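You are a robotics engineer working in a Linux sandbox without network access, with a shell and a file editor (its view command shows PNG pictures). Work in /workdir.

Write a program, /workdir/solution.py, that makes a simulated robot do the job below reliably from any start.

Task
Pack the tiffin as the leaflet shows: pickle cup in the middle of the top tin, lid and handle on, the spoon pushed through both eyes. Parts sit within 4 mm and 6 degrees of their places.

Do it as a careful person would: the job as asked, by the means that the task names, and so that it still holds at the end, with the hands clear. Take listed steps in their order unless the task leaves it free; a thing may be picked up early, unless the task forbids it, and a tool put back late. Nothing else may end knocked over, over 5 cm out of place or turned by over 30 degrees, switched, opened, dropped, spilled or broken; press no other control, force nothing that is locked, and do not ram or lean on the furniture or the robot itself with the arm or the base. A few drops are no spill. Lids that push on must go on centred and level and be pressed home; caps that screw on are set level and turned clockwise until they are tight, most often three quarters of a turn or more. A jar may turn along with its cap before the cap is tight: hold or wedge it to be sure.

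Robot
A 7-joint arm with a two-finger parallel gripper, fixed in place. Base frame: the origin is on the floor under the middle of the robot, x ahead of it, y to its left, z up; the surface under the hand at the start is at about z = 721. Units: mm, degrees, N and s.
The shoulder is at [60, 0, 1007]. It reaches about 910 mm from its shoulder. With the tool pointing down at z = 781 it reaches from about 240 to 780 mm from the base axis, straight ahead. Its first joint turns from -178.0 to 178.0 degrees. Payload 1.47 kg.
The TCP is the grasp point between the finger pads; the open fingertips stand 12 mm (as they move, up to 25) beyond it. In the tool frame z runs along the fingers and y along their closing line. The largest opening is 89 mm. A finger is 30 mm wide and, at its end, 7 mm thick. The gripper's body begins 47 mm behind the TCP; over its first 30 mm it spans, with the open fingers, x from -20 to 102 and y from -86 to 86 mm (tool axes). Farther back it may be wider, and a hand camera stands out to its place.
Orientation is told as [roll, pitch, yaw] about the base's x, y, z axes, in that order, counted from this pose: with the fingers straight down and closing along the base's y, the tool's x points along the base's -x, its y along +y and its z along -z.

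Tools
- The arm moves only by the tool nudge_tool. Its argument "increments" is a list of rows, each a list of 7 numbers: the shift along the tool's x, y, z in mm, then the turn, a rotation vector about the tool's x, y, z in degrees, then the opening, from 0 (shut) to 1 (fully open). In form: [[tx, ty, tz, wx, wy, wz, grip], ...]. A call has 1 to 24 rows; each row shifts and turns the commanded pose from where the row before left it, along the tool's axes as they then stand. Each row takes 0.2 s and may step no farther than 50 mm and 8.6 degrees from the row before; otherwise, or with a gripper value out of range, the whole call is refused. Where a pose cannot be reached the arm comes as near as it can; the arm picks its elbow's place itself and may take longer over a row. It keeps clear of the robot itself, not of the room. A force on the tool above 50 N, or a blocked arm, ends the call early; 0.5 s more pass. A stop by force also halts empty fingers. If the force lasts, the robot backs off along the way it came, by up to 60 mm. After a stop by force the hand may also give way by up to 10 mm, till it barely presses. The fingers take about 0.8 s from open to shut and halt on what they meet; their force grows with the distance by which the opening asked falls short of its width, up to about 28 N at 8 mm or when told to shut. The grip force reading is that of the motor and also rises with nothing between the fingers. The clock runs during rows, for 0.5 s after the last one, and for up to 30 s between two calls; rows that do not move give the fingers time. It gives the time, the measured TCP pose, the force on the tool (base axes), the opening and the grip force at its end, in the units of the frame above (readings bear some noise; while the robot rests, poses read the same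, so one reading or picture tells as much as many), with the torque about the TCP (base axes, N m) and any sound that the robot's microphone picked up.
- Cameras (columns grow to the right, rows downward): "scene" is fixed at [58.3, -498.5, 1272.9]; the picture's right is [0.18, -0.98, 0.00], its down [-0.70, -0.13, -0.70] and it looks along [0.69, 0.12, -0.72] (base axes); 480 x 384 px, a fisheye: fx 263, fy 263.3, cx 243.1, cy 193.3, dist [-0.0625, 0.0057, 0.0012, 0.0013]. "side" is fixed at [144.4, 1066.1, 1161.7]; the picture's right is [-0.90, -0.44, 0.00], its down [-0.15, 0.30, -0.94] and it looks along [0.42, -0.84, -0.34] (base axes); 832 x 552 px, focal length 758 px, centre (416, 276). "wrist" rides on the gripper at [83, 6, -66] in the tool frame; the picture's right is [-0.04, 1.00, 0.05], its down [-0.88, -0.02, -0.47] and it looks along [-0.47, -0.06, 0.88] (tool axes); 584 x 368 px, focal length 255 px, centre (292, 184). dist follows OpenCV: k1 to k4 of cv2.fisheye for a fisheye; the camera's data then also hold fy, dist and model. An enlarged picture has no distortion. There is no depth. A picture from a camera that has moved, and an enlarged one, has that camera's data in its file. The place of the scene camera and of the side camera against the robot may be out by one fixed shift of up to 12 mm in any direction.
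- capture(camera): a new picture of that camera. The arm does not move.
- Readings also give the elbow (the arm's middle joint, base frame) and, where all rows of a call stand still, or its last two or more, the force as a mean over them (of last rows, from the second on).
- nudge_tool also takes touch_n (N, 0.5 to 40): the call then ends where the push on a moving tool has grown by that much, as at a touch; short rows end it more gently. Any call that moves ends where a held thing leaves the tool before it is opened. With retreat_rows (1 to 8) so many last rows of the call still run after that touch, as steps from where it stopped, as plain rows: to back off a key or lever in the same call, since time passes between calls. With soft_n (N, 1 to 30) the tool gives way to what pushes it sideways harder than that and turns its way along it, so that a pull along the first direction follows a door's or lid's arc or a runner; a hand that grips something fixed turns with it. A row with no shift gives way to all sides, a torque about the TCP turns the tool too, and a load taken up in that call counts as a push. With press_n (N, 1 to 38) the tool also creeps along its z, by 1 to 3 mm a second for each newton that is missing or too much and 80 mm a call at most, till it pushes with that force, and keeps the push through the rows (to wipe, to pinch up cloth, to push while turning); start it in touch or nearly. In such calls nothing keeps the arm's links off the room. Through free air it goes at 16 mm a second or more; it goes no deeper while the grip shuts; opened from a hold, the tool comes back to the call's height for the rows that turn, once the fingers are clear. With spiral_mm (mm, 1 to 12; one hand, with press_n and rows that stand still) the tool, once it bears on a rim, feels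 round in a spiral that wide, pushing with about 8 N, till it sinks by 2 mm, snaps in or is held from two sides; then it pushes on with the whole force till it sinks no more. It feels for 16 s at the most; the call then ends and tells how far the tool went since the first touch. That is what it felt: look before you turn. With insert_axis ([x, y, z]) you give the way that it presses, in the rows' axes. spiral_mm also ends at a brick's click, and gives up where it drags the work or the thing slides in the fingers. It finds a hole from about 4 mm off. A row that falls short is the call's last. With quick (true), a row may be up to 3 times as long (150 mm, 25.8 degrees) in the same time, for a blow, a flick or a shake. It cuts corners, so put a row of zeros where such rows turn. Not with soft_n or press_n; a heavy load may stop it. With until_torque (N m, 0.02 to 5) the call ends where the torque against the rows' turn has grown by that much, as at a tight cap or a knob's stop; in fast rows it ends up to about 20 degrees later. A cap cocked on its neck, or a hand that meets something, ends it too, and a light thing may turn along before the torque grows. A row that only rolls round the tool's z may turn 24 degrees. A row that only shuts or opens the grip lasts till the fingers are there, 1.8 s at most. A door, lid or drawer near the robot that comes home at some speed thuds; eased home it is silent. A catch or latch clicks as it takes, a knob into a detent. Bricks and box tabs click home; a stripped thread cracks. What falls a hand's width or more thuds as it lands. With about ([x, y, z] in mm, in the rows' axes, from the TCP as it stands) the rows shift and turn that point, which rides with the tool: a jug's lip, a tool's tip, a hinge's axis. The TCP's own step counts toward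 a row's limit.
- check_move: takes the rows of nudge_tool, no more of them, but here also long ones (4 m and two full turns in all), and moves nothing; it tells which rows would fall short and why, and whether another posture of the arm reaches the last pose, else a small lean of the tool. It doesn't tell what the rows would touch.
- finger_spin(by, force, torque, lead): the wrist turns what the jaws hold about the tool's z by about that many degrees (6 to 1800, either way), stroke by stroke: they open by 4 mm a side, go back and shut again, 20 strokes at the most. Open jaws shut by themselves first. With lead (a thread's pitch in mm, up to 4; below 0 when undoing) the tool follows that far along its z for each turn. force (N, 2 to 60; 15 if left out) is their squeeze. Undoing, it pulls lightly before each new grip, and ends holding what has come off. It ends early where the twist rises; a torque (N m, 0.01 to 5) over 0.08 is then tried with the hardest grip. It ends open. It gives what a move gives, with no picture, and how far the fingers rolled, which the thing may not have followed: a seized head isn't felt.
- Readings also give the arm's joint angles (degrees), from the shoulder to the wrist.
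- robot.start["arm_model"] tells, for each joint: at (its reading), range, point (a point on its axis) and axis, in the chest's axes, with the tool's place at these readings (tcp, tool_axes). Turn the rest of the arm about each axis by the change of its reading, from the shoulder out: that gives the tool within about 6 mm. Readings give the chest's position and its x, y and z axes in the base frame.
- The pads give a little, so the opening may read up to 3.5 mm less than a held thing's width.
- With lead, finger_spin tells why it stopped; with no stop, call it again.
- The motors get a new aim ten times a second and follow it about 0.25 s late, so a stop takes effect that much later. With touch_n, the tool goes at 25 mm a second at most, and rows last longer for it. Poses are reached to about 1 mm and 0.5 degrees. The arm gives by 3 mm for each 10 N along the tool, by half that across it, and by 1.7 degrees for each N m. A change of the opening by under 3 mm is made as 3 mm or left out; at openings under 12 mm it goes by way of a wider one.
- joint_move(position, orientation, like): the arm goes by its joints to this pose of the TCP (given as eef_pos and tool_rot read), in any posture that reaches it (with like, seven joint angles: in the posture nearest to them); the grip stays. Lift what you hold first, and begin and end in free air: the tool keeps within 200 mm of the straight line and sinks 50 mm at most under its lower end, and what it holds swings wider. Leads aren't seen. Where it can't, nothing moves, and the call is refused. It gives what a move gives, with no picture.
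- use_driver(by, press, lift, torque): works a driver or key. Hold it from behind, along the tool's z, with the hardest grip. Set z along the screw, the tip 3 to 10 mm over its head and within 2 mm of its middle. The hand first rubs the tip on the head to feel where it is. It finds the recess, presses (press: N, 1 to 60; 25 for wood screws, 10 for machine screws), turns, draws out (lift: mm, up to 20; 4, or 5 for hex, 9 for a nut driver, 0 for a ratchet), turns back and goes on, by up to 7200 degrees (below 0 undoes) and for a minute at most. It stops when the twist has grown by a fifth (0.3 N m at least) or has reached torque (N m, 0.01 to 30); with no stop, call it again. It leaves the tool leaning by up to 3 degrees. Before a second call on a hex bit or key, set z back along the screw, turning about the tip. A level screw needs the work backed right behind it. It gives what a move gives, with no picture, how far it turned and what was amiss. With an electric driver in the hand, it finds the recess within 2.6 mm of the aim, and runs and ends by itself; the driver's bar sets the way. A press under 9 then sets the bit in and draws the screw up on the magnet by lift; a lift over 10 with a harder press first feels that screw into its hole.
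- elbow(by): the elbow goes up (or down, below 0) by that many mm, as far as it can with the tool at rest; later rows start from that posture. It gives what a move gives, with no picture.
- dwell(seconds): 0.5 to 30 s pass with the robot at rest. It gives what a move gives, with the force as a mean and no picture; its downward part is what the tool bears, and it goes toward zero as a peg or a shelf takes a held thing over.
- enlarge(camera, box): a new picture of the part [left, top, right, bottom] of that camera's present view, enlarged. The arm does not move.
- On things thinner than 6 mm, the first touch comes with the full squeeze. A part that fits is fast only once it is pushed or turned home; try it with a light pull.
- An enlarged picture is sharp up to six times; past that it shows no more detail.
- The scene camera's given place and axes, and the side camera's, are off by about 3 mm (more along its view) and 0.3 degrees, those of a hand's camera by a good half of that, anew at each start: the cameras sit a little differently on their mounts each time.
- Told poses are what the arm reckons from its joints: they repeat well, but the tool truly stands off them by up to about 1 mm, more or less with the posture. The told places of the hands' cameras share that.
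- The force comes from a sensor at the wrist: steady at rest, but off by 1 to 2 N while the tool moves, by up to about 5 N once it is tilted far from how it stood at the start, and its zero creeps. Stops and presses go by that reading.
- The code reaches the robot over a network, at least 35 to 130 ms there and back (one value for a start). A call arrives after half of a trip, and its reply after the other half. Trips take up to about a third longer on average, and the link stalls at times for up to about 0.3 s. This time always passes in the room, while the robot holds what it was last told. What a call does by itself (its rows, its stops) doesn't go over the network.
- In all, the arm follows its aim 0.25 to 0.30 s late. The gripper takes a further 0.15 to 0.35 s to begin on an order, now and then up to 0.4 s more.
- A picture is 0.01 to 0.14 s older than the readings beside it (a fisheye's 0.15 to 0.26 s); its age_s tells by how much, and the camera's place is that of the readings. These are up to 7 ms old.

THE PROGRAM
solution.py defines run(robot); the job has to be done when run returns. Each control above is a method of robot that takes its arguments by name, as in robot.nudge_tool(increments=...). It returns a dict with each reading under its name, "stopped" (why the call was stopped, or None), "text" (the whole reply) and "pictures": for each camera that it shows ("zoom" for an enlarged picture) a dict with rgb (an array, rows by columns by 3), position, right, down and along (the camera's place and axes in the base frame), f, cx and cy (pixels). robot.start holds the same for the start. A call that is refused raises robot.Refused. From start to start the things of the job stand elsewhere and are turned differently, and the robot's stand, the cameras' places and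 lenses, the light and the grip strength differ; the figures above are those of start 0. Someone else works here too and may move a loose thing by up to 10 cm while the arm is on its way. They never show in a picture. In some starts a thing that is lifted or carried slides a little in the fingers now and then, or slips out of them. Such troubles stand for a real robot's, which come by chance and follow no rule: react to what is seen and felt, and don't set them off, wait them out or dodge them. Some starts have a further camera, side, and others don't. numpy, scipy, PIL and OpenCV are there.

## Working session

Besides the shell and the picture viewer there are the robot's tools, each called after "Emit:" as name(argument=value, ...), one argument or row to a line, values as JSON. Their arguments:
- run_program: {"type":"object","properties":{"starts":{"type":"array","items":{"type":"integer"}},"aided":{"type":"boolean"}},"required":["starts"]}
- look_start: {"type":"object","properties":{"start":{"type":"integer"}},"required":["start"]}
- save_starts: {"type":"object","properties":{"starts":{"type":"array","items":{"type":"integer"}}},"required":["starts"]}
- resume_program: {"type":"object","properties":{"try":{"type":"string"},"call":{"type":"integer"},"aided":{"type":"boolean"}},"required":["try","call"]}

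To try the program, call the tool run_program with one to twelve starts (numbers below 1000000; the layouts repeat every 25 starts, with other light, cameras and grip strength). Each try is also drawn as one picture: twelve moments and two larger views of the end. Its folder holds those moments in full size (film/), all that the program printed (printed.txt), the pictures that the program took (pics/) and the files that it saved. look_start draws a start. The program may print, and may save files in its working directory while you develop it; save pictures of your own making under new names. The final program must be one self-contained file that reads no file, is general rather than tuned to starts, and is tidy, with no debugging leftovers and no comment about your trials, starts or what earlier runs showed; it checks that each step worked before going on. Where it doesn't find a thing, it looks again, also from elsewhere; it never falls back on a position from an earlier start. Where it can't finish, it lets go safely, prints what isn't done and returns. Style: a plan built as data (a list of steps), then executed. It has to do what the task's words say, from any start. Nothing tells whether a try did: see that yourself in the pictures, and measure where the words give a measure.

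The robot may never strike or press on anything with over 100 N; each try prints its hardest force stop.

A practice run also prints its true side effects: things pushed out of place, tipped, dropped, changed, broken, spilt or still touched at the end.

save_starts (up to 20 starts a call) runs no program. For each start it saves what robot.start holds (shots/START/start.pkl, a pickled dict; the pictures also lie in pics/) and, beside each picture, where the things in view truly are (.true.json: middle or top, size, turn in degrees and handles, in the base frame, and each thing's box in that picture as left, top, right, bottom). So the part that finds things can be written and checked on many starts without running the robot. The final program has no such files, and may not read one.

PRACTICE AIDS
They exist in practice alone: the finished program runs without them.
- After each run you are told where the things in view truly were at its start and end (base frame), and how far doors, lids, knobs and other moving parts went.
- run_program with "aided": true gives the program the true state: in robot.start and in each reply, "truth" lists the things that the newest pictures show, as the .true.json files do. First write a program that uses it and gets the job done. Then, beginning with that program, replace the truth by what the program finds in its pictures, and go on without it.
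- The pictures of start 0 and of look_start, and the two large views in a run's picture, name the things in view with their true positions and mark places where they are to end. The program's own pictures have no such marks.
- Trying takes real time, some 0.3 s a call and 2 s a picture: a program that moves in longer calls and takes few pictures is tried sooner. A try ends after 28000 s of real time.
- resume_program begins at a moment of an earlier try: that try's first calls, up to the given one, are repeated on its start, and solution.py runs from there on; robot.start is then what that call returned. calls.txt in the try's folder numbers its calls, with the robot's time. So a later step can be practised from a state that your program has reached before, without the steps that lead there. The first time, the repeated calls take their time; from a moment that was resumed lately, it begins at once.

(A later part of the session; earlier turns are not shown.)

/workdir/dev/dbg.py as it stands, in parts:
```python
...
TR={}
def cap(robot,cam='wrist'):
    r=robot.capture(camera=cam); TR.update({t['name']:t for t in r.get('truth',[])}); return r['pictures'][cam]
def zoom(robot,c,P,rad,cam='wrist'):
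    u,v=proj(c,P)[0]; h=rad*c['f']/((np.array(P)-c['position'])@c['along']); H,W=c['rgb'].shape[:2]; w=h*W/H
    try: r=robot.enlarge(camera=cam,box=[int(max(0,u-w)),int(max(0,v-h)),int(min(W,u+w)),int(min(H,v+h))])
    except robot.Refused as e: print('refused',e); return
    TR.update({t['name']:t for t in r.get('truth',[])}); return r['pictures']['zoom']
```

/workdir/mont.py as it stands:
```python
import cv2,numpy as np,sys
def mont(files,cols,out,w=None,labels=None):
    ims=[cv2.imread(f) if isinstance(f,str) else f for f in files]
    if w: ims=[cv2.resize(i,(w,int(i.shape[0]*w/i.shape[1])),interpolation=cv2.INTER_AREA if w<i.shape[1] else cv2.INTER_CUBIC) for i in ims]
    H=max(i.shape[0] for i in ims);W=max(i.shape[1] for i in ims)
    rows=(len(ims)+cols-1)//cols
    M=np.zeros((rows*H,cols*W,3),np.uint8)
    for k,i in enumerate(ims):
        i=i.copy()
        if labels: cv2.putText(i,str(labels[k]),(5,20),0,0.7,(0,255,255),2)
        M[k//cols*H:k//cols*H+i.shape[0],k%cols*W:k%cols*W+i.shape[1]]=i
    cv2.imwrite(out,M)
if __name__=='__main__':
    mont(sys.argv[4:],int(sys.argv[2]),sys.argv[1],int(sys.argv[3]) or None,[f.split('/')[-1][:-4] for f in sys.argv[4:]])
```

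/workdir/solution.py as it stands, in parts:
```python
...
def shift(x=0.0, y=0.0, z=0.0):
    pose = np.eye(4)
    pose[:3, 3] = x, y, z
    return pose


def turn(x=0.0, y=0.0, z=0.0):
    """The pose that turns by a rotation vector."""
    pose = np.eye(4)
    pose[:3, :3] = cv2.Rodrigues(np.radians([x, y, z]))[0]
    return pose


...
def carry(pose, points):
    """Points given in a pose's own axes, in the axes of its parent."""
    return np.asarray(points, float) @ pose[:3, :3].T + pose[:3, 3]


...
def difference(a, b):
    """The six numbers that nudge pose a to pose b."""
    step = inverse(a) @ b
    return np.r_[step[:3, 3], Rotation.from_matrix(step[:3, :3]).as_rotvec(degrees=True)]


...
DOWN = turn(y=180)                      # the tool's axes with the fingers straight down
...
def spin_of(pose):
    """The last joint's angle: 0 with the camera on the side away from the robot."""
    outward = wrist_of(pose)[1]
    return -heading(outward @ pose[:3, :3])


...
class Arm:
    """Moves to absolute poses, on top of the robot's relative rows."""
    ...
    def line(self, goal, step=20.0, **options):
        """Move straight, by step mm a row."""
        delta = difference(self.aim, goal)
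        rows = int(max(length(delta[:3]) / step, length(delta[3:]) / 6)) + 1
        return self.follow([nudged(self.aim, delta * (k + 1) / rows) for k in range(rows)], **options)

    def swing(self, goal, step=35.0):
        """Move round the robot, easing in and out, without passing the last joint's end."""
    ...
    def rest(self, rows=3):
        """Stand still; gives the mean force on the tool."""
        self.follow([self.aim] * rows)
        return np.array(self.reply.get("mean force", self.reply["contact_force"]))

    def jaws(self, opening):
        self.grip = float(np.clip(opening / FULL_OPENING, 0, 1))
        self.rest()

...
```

View /workdir/v/a.png

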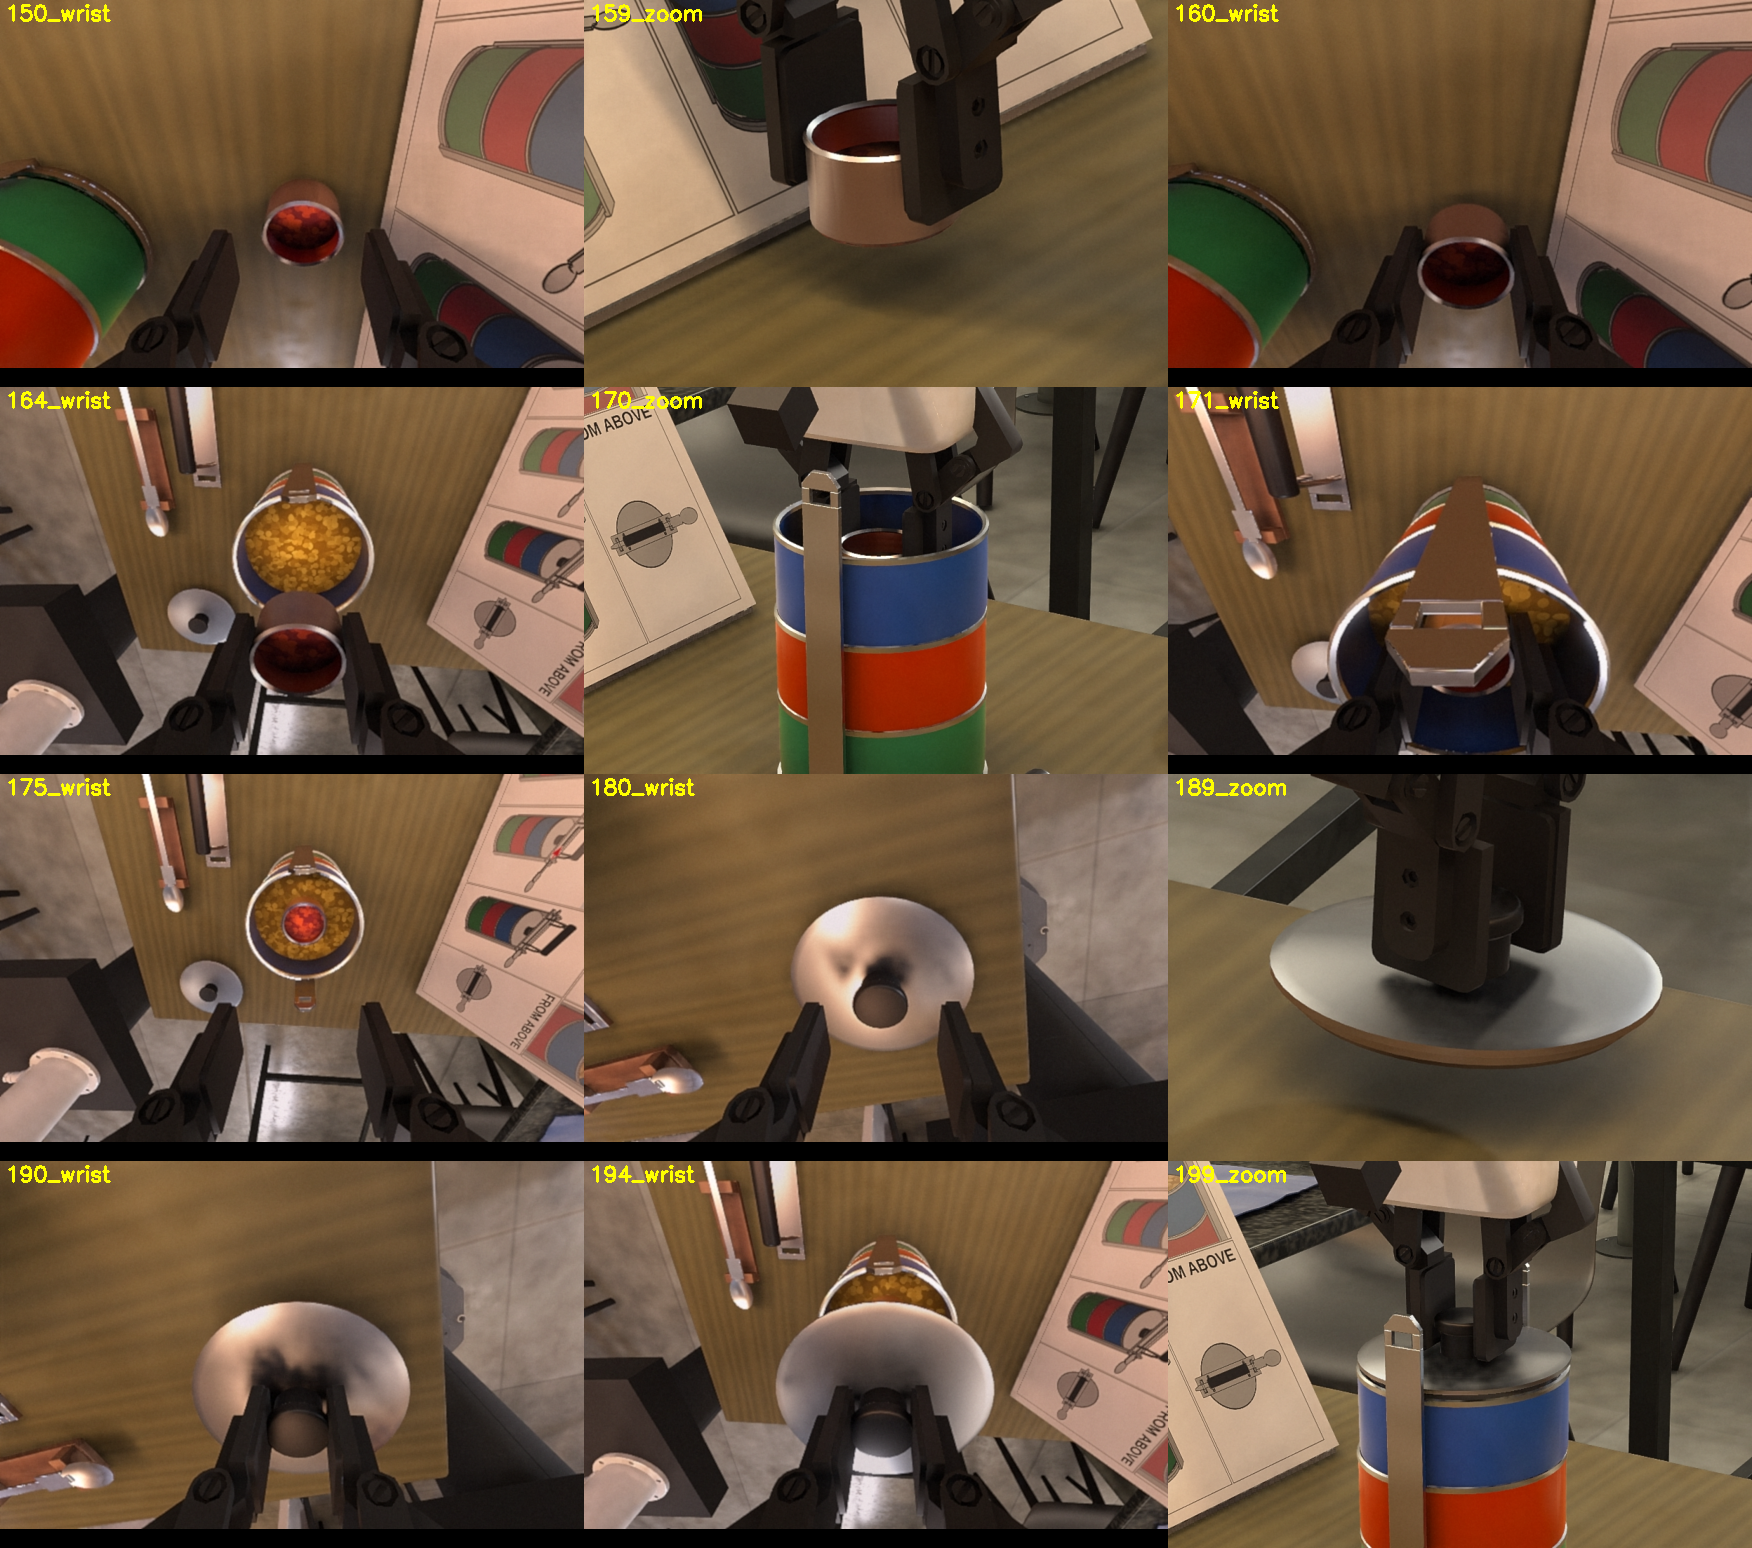

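View /workdir/v/b.png

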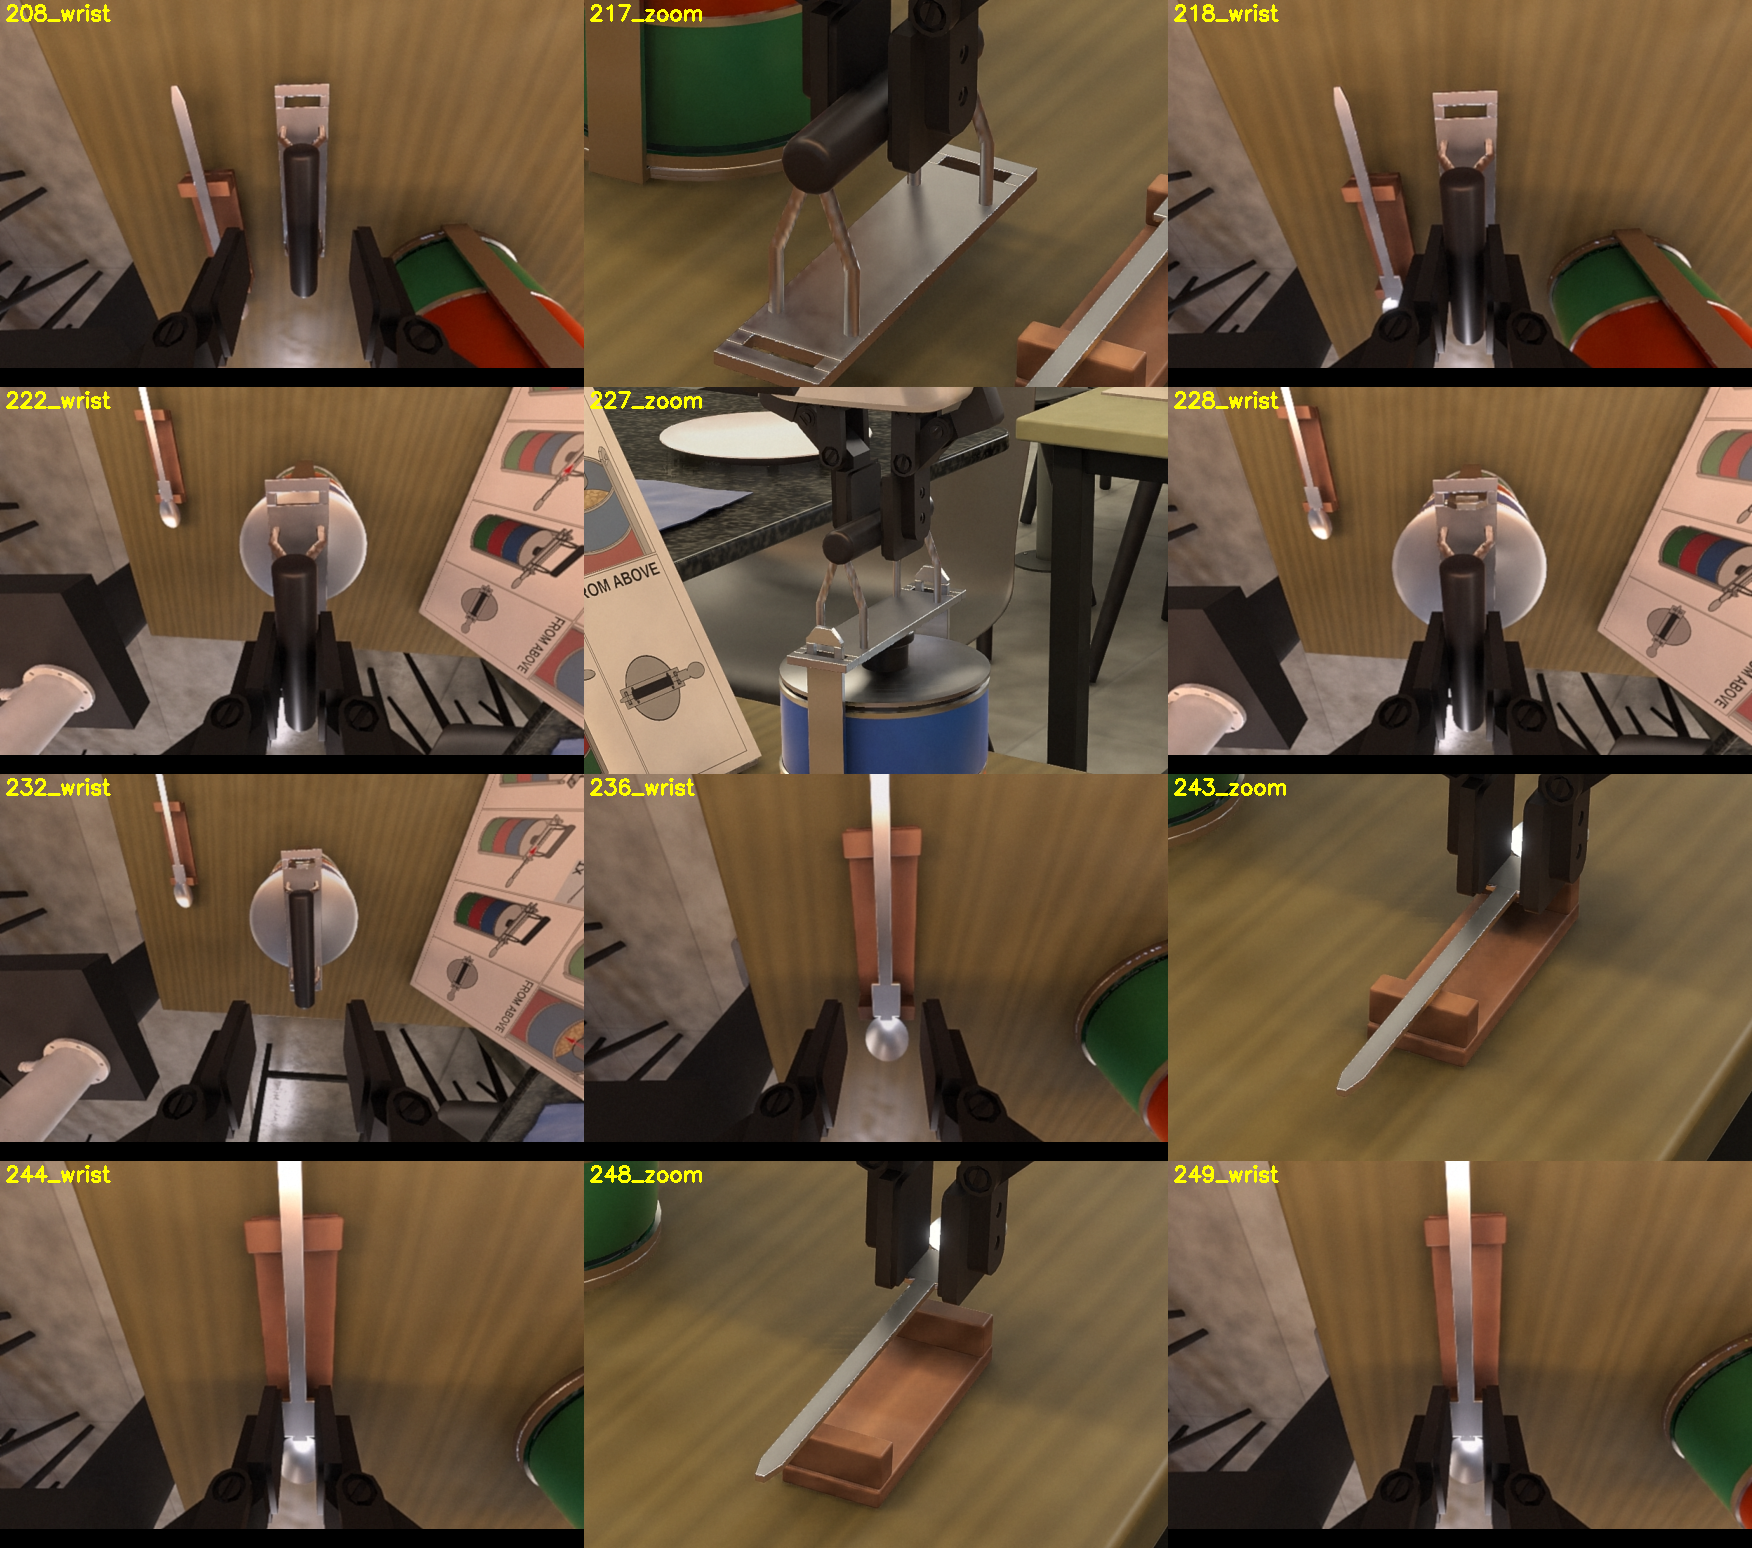

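```bash
cd /workdir && grep -E " 23[89]\.| 24[01]\." runs/011_start0/calls.txt; cat > dev/e2.py <<'E'
def run(robot):
    a=Arm(robot); a.grip=0; cap(robot,'side'); cap(robot)
    table=721
    def T(n): t=TR[n]; print('  ',n,t['centre'],t['yaw'],t['tilt'],t['foot_top_z'])
    def best(poses): return min(poses,key=lambda p:abs(spin_of(p)))
    fr=TR['tiffin frame']; F=shift(*fr['centre'][:2],table)@turn(z=fr['yaw'])
    def side(n,r=90): c=cap(robot,'side'); T(n); zoom(robot,c,TR[n]['centre'],r,'side'); cap(robot)
    side('tiffin lid',45)
    for k in range(15):
        a.line(shift(z=-1)@a.aim); t=a.reply['text']; f=a.rest(); print(k,round(a.aim[2,3],1),a.pose[:3,3],f,[l for l in (t+'\n'+a.reply['text']).split('\n') if 'ound' in l or 'hear' in l or 'click' in l])
    side('tiffin lid',45)
    a.line(shift(z=a.pose[2,3]-a.aim[2,3])@a.aim); print(a.rest())
    a.jaws(46); a.rest(); a.line(shift(z=100)@a.aim); cap(robot); T('tiffin lid')
    for n,o,o2,tipz,low in (('tiffin handle',45,0,38,145),):
        t=TR[n]; G=shift(0,0,tipz+24.5)@DOWN
        put=best([F@turn(z=s)@G for s in (0,180)])
        pick=best([shift(*t['centre'][:2],table)@turn(z=t['yaw']+s)@G for s in (0,180)])
        a.jaws(o)
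        a.swing(shift(z=230)@pick); a.line(shift(z=25)@pick); a.line(pick,step=4,touch_n=3)
        f0=a.rest(); a.jaws(o2); a.rest()
        a.line(shift(z=200)@pick); a.swing(shift(z=200)@put); f0=a.rest()
        a.line(shift(z=low)@put,step=3,touch_n=1.5); print(a.rest()-f0); side(n,50)
        a.jaws(o-4); a.rest(); a.line(shift(z=240)@put); cap(robot); T(n); T('tiffin frame')
    n='locking spoon'; t=TR[n]
    S=shift(*t['centre'])@turn(z=t['yaw']+180)@shift(-34.5,0,2.6)
    G=shift(-7,0,24.8-2.5)@turn(z=180)@DOWN
    pick=S@G; a.jaws(34)
    a.swing(shift(z=230)@pick); a.line(shift(z=25)@pick); a.line(pick,step=2,touch_n=2)
    f0=a.rest(); a.jaws(0); print(a.rest())
    a.line(shift(z=240)@pick); a.rest()
    put=F@shift(-55,0,165.9)@G
    a.swing(shift(z=60)@put@shift(-135)); a.line(put@shift(-135)); f0=a.rest(); side(n,110)
    for x in (-130,-126,-122,-118,-110,-80,-50,-30,-24,-20,-17,-14,-11):
        a.line(put@shift(x),step=4); print(x,a.rest()-f0,difference(put,a.pose))
        if x in(-118,-80,-30,-11): side(n,70)
E
cat src/*.py dev/dbg.py dev/e2.py > solution.py
```

```text
164 239.4 s nudge_tool
165 240.6 s nudge_tool
166 240.7 s capture
167 240.7 s enlarge
168 240.8 s capture
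```

Emit:
resume_program(
  try="011_start0",
  call=165,
  aided=true,
)

```text
start 0: the program ran to its end; ended at 361 s after 117 calls; force stops 0; side effects: none; picture: runs/012_start0/film.png
truly, at the start (base frame, mm): tiffin frame middle [535.0, 332.0, 809.0], turned -90.0 degrees; green tiffin tin middle [496.0, 540.0, 745.0], turned -20.0 degrees; red tiffin tin middle [602.0, 172.0, 745.0], turned -21.0 degrees; blue tiffin tin middle [647.0, 468.0, 745.0], turned -45.0 degrees; pickle cup middle [684.0, 337.0, 734.0], turned 84.0 degrees; tiffin lid middle [383.0, 184.0, 735.0], turned 161.0 degrees; tiffin handle middle [431.0, 429.0, 750.0], turned -94.0 degrees; locking spoon middle [369.0, 407.0, 739.0], turned -92.0 degrees; spoon rest middle [369.0, 395.0, 730.0], turned -92.0 degrees
truly, at the end (base frame, mm): tiffin frame middle [535.0, 332.0, 809.0], turned -90.0 degrees; green tiffin tin middle [536.0, 332.0, 749.0], turned -64.0 degrees; red tiffin tin middle [535.0, 332.0, 791.0], turned -28.0 degrees; blue tiffin tin middle [534.0, 331.0, 833.0], turned -90.0 degrees; tiffin lid middle [534.0, 331.0, 865.0], turned -91.0 degrees; tiffin handle middle [536.0, 333.0, 907.0], turned -90.0 degrees; locking spoon middle [369.0, 407.0, 739.0], turned -92.0 degrees; spoon rest middle [369.0, 395.0, 730.0], turned -92.0 degrees; leaflet middle [829.0, 365.0, 854.0], turned -98.0 degrees; green pot lid middle [553.0, 672.0, 735.0], turned 28.0 degrees; stirring spoon middle [432.0, 696.0, 787.0], turned -59.0 degrees; white pot lid middle [651.0, 674.0, 735.0], turned 26.0 degrees; stirring spoon middle [409.0, 734.0, 787.0], turned -59.0 degrees; spoon block middle [405.0, 740.0, 739.0], turned -59.0 degrees; green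 fennel pot middle [571.0, 774.0, 756.0], turned 1.0 degrees; spacer sleeve middle [482.0, 776.0, 738.0], turned -28.0 degrees
   tiffin lid [534.0, 331.0, 867.0] -91.0 0 [854.0, 881.0]
0 889.2 [534.4 331.3 890.2] [0.3  0.1  2.17] []
1 888.2 [534.4 331.3 890.2] [0.42 0.22 2.32] []
2 887.2 [534.5 331.4 890.1] [-0.08 -0.16  3.84] []
3 886.2 [534.7 331.5 889.9] [-0.16 -0.2   4.79] []
4 885.2 [535.2 331.5 889.1] [-0.39 -0.38  5.57] []
5 884.2 [535.2 331.5 888.8] [ 0.49 -0.15  5.71] []
6 883.2 [535.  331.8 887.9] [ 0.48 -0.24  6.04] []
7 882.2 [535.  331.8 887.5] [0.24 0.65 6.9 ] []
8 881.2 [535.1 331.9 887.5] [-0.64 -1.08  9.23] []
9 880.2 [535.2 331.9 887.5] [-1.01 -0.36 10.48] []
10 879.2 [535.3 332.  887.5] [-1.56 -0.74 12.  ] []
11 878.2 [535.5 332.1 887.5] [-2.14 -1.19 13.5 ] []
12 877.2 [535.6 332.2 887.7] [-2.76 -1.68 14.97] []
13 876.2 [535.8 332.4 887.6] [-3.56 -2.19 16.48] []
14 875.2 [535.8 332.5 887.6] [-2.87 -2.07 17.36] []
   tiffin lid [535.0, 332.0, 865.0] -91.0 0 [851.0, 878.0]
[ 0.54  1.25 -1.87]
   tiffin lid [534.0, 331.0, 865.0] -91.0 0 [851.0, 878.0]
[0.06 0.09 1.33]
   tiffin handle [535.0, 333.0, 907.0] -90.0 1 [878.0, 937.0]
   tiffin handle [536.0, 333.0, 907.0] -90.0 0 [878.0, 936.0]
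   tiffin frame [535.0, 332.0, 809.0] -90.0 0 [721.0, 897.0]
[0.39 0.55 1.65]
   locking spoon [369.0, 407.0, 739.0] -92.0 0 [736.0, 742.0]
-130 [ 0.   -0.04  0.1 ] [-129.9    0.3    0.8    0.1   -0.    -0.1]
-126 [0.01 0.01 0.13] [-126.4   -0.2    0.2    0.1   -0.    -0.1]
-122 [ 0.12 -0.07 -0.15] [-121.7    0.2    0.2    0.1   -0.    -0.1]
-118 [ 0.12 -0.05 -0.15] [-118.7   -0.3    0.4    0.1   -0.    -0.1]
   locking spoon [369.0, 407.0, 739.0] -92.0 0 [736.0, 742.0]
-110 [ 0.21 -0.1   0.09] [-110.4   -0.2    0.2    0.1   -0.    -0.1]
-80 [ 0.19 -0.04  0.11] [-80.   -0.6   0.4   0.1  -0.   -0.1]
   locking spoon [369.0, 407.0, 739.0] -92.0 0 [736.0, 742.0]
-50 [ 0.27  0.   -0.1 ] [-49.8  -0.9  -0.    0.1  -0.   -0.1]
-30 [0.15 0.12 0.1 ] [-29.9  -1.    0.8   0.1  -0.   -0.1]
   locking spoon [369.0, 407.0, 739.0] -92.0 0 [736.0, 742.0]
-24 [ 0.01 -0.02  0.05] [-23.6  -0.7   0.3   0.1  -0.   -0.1]
-20 [-0.01  0.22  0.07] [-19.3  -1.1   0.3   0.1  -0.   -0.1]
-17 [0.25 0.15 0.16] [-16.6  -0.8   0.2   0.1  -0.   -0.1]
-14 [0.18 0.02 0.05] [-13.2  -0.3   0.3   0.1  -0.   -0.1]
-11 [0.15 0.07 0.02] [-11.1  -0.8   0.2   0.1  -0.   -0.1]
   locking spoon [369.0, 407.0, 739.0] -92.0 0 [736.0, 742.0]
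```

```bash
cd /workdir && cut -c1-150 runs/012_start0/printed.txt | head -22; python3 mont.py v/a.png 3 584 $(ls runs/012_start0/pics/*.png | grep -E "zoom" ) $(ls runs/012_start0/pics/*wrist.png | tail -5 | head -4)
```

```text
   tiffin lid [534.0, 331.0, 867.0] -91.0 0 [854.0, 881.0]
0 889.2 [534.4 331.3 890.2] [0.3  0.1  2.17] []
1 888.2 [534.4 331.3 890.2] [0.42 0.22 2.32] []
2 887.2 [534.5 331.4 890.1] [-0.08 -0.16  3.84] []
3 886.2 [534.7 331.5 889.9] [-0.16 -0.2   4.79] []
4 885.2 [535.2 331.5 889.1] [-0.39 -0.38  5.57] []
5 884.2 [535.2 331.5 888.8] [ 0.49 -0.15  5.71] []
6 883.2 [535.  331.8 887.9] [ 0.48 -0.24  6.04] []
7 882.2 [535.  331.8 887.5] [0.24 0.65 6.9 ] []
8 881.2 [535.1 331.9 887.5] [-0.64 -1.08  9.23] []
9 880.2 [535.2 331.9 887.5] [-1.01 -0.36 10.48] []
10 879.2 [535.3 332.  887.5] [-1.56 -0.74 12.  ] []
11 878.2 [535.5 332.1 887.5] [-2.14 -1.19 13.5 ] []
12 877.2 [535.6 332.2 887.7] [-2.76 -1.68 14.97] []
13 876.2 [535.8 332.4 887.6] [-3.56 -2.19 16.48] []
14 875.2 [535.8 332.5 887.6] [-2.87 -2.07 17.36] []
   tiffin lid [535.0, 332.0, 865.0] -91.0 0 [851.0, 878.0]
[ 0.54  1.25 -1.87]
   tiffin lid [534.0, 331.0, 865.0] -91.0 0 [851.0, 878.0]
[0.06 0.09 1.33]
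   tiffin handle [535.0, 333.0, 907.0] -90.0 1 [878.0, 937.0]
   tiffin handle [536.0, 333.0, 907.0] -90.0 0 [878.0, 936.0]
```

View /workdir/v/a.png

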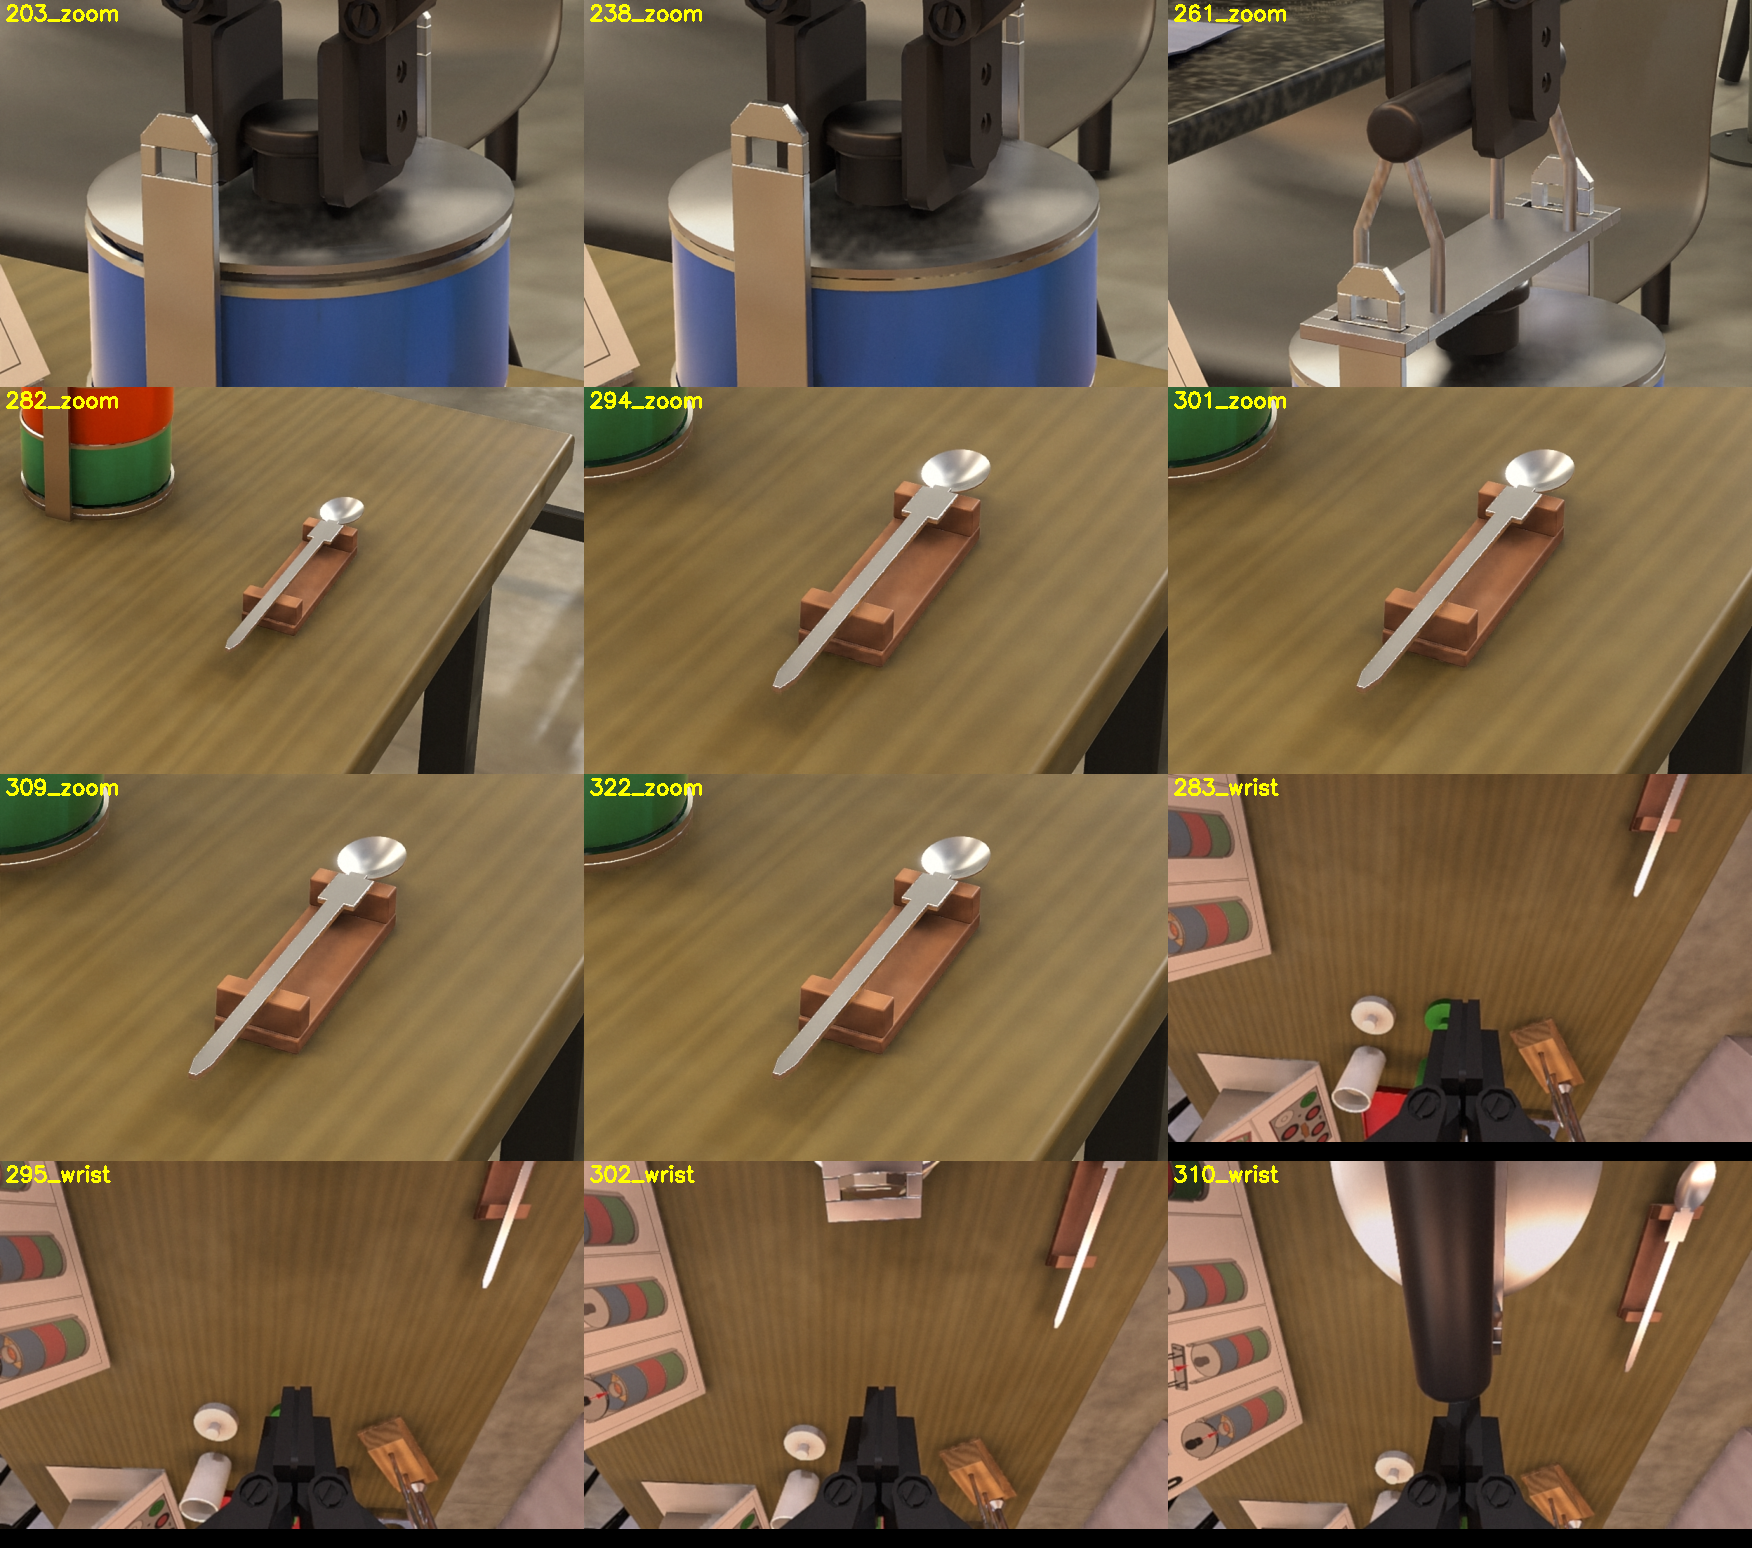

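```bash
cd /workdir && sed -n 222,240p runs/012_start0/calls.txt | tr '\n' ';'; cat > dev/e2.py <<'E'
def run(robot):
    a=Arm(robot); cap(robot,'side'); cap(robot)
    table=721; n='locking spoon'
    def T(n): t=TR[n]; return (t['centre'],t['yaw'],t['tilt'],t['foot_top_z'])
    def side(r=35): c=cap(robot,'side'); zoom(robot,c,carry(a.pose,[0,0,20]),r,'side')
    first=True
    for x,d,lean in ((-7,2.5,0),(-7,3.5,0),(-7,5,0),(-7,7,0),(-39.5,10,0),(6,8,0),(17,8,0)):
        t=TR[n]
        S=shift(*t['centre'])@turn(z=t['yaw']+180)@shift(-34.5,0,2.6)
        pick=S@shift(x,0,25.2-d)@turn(z=180)@DOWN; a.jaws(34)
        if first: a.swing(shift(z=230)@pick); first=False
        a.line(shift(z=25)@pick); f0=a.rest(); a.line(pick,step=2); f1=a.rest(); z1=a.pose[2,3]
        a.jaws(0); f2=a.rest(); print(x,d,'f',(f1-f0)[2],(f2-f0)[2],'z',z1,a.pose[2,3],'o',a.opening); side()
        a.line(shift(z=20)@pick,step=5); print('   ',a.reply['stopped'],a.rest()-f0,a.opening); side(); print('   ',T(n))
        a.line(shift(z=1)@pick,step=3); a.jaws(34); a.line(shift(z=25)@pick); cap(robot); print('   ',T(n))
E
cat src/*.py dev/dbg.py dev/e2.py > solution.py
```

```text
222 299.6 s capture;223 299.7 s enlarge;224 299.8 s capture;225 301.6 s nudge_tool;226 302.8 s nudge_tool;227 304.3 s nudge_tool;228 304.4 s capture;229 306.0 s nudge_tool;230 307.9 s nudge_tool;231 310.7 s nudge_tool;232 313.9 s nudge_tool;233 315.1 s nudge_tool;234 316.9 s nudge_tool;235 318.1 s nudge_tool;236 319.1 s nudge_tool;237 320.3 s nudge_tool;238 325.7 s nudge_tool;239 326.5 s nudge_tool;240 327.6 s nudge_tool;
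```

Emit:
resume_program(
  try="012_start0",
  call=229,
  aided=true,
)

```text
start 0: the program ran to its end; ended at 440 s after 122 calls; force stops 0; side effects: none; picture: runs/013_start0/film.png
truly, at the start (base frame, mm): tiffin frame middle [535.0, 332.0, 809.0], turned -90.0 degrees; green tiffin tin middle [496.0, 540.0, 745.0], turned -20.0 degrees; red tiffin tin middle [602.0, 172.0, 745.0], turned -21.0 degrees; blue tiffin tin middle [647.0, 468.0, 745.0], turned -45.0 degrees; pickle cup middle [684.0, 337.0, 734.0], turned 84.0 degrees; tiffin lid middle [383.0, 184.0, 735.0], turned 161.0 degrees; tiffin handle middle [431.0, 429.0, 750.0], turned -94.0 degrees; locking spoon middle [369.0, 407.0, 739.0], turned -92.0 degrees; spoon rest middle [369.0, 395.0, 730.0], turned -92.0 degrees
truly, at the end (base frame, mm): tiffin frame middle [535.0, 332.0, 809.0], turned -90.0 degrees; green tiffin tin middle [536.0, 332.0, 749.0], turned -64.0 degrees; red tiffin tin middle [535.0, 332.0, 791.0], turned -28.0 degrees; blue tiffin tin middle [534.0, 331.0, 833.0], turned -90.0 degrees; tiffin lid middle [534.0, 331.0, 865.0], turned -91.0 degrees; tiffin handle middle [536.0, 333.0, 907.0], turned -90.0 degrees; locking spoon middle [329.0, 407.0, 723.0], turned -94.0 degrees; spoon rest middle [381.0, 396.0, 730.0], turned -92.0 degrees; stirring spoon middle [432.0, 696.0, 787.0], turned -59.0 degrees; spoon block middle [405.0, 740.0, 739.0], turned -59.0 degrees; stirring spoon middle [409.0, 734.0, 787.0], turned -59.0 degrees; green pot lid middle [553.0, 672.0, 735.0], turned 28.0 degrees; carrier handle middle [381.0, 779.0, 798.0], turned 31.0 degrees; white pot lid middle [651.0, 674.0, 735.0], turned 26.0 degrees
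-7 2.5 f 0.04000000000000001 3.64 z 765.1 766.2 o 0.0
    stopped in row 3: the held thing left the tool; the commanded pose is now the measured one [-0.33 -0.16 -0.11] 0.0
    ([365.0, 407.0, 739.0], -91.0, 0, [736.0, 742.0])
    ([347.0, 407.0, 723.0], -94.0, 1, [718.0, 727.0])
-7 3.5 f 5.42 6.38 z 751.6 752.1 o 22.6
    stopped in row 3: the held thing left the tool; the commanded pose is now the measured one [-0.18 -0.32  0.13] 0.0
    ([329.0, 408.0, 723.0], -94.0, 1, [718.0, 727.0])
    ([329.0, 408.0, 723.0], -94.0, 1, [718.0, 727.0])
-7 5 f 0.03999999999999998 0.45 z 746.6 746.7 o 14.8
    None [-0.33  0.07 -0.23] 14.8
    ([329.0, 408.0, 742.0], -94.0, 1, [737.0, 746.0])
    ([329.0, 409.0, 723.0], -94.0, 1, [718.0, 727.0])
-7 7 f 2.6500000000000004 4.890000000000001 z 746.0 746.6 o 14.8
    None [ 0.03 -0.04 -0.63] 14.8
    ([329.0, 408.0, 741.0], -94.0, 1, [736.0, 745.0])
    ([329.0, 408.0, 723.0], -94.0, 1, [718.0, 727.0])
-39.5 10 f 10.159999999999998 9.489999999999998 z 746.1 746.5 o 23.7
    None [-0.05 -0.08 -0.46] 23.7
    ([329.0, 407.0, 738.0], -94.0, 1, [733.0, 742.0])
    ([329.0, 408.0, 723.0], -94.0, 1, [718.0, 727.0])
6 8 f 3.66 4.32 z 746.0 746.4 o 14.8
    None [ 0.13  0.05 -0.55] 14.8
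    ([329.0, 407.0, 740.0], -94.0, 1, [736.0, 745.0])
    ([329.0, 408.0, 723.0], -94.0, 1, [718.0, 727.0])
17 8 f 2.57 2.44 z 745.8 746.1 o 6.7
    None [-0.05  0.14 -0.29] 6.7
    ([329.0, 407.0, 741.0], -94.0, 1, [737.0, 746.0])
    ([329.0, 407.0, 723.0], -94.0, 1, [718.0, 727.0])
```

```bash
cd /workdir && python3 mont.py v/a.png 3 584 $(ls runs/013_start0/pics/*.png | grep -E "zoom" | sed -n '1p;2p;5p;6p;10p;14p')
```

```text
(no output)
```

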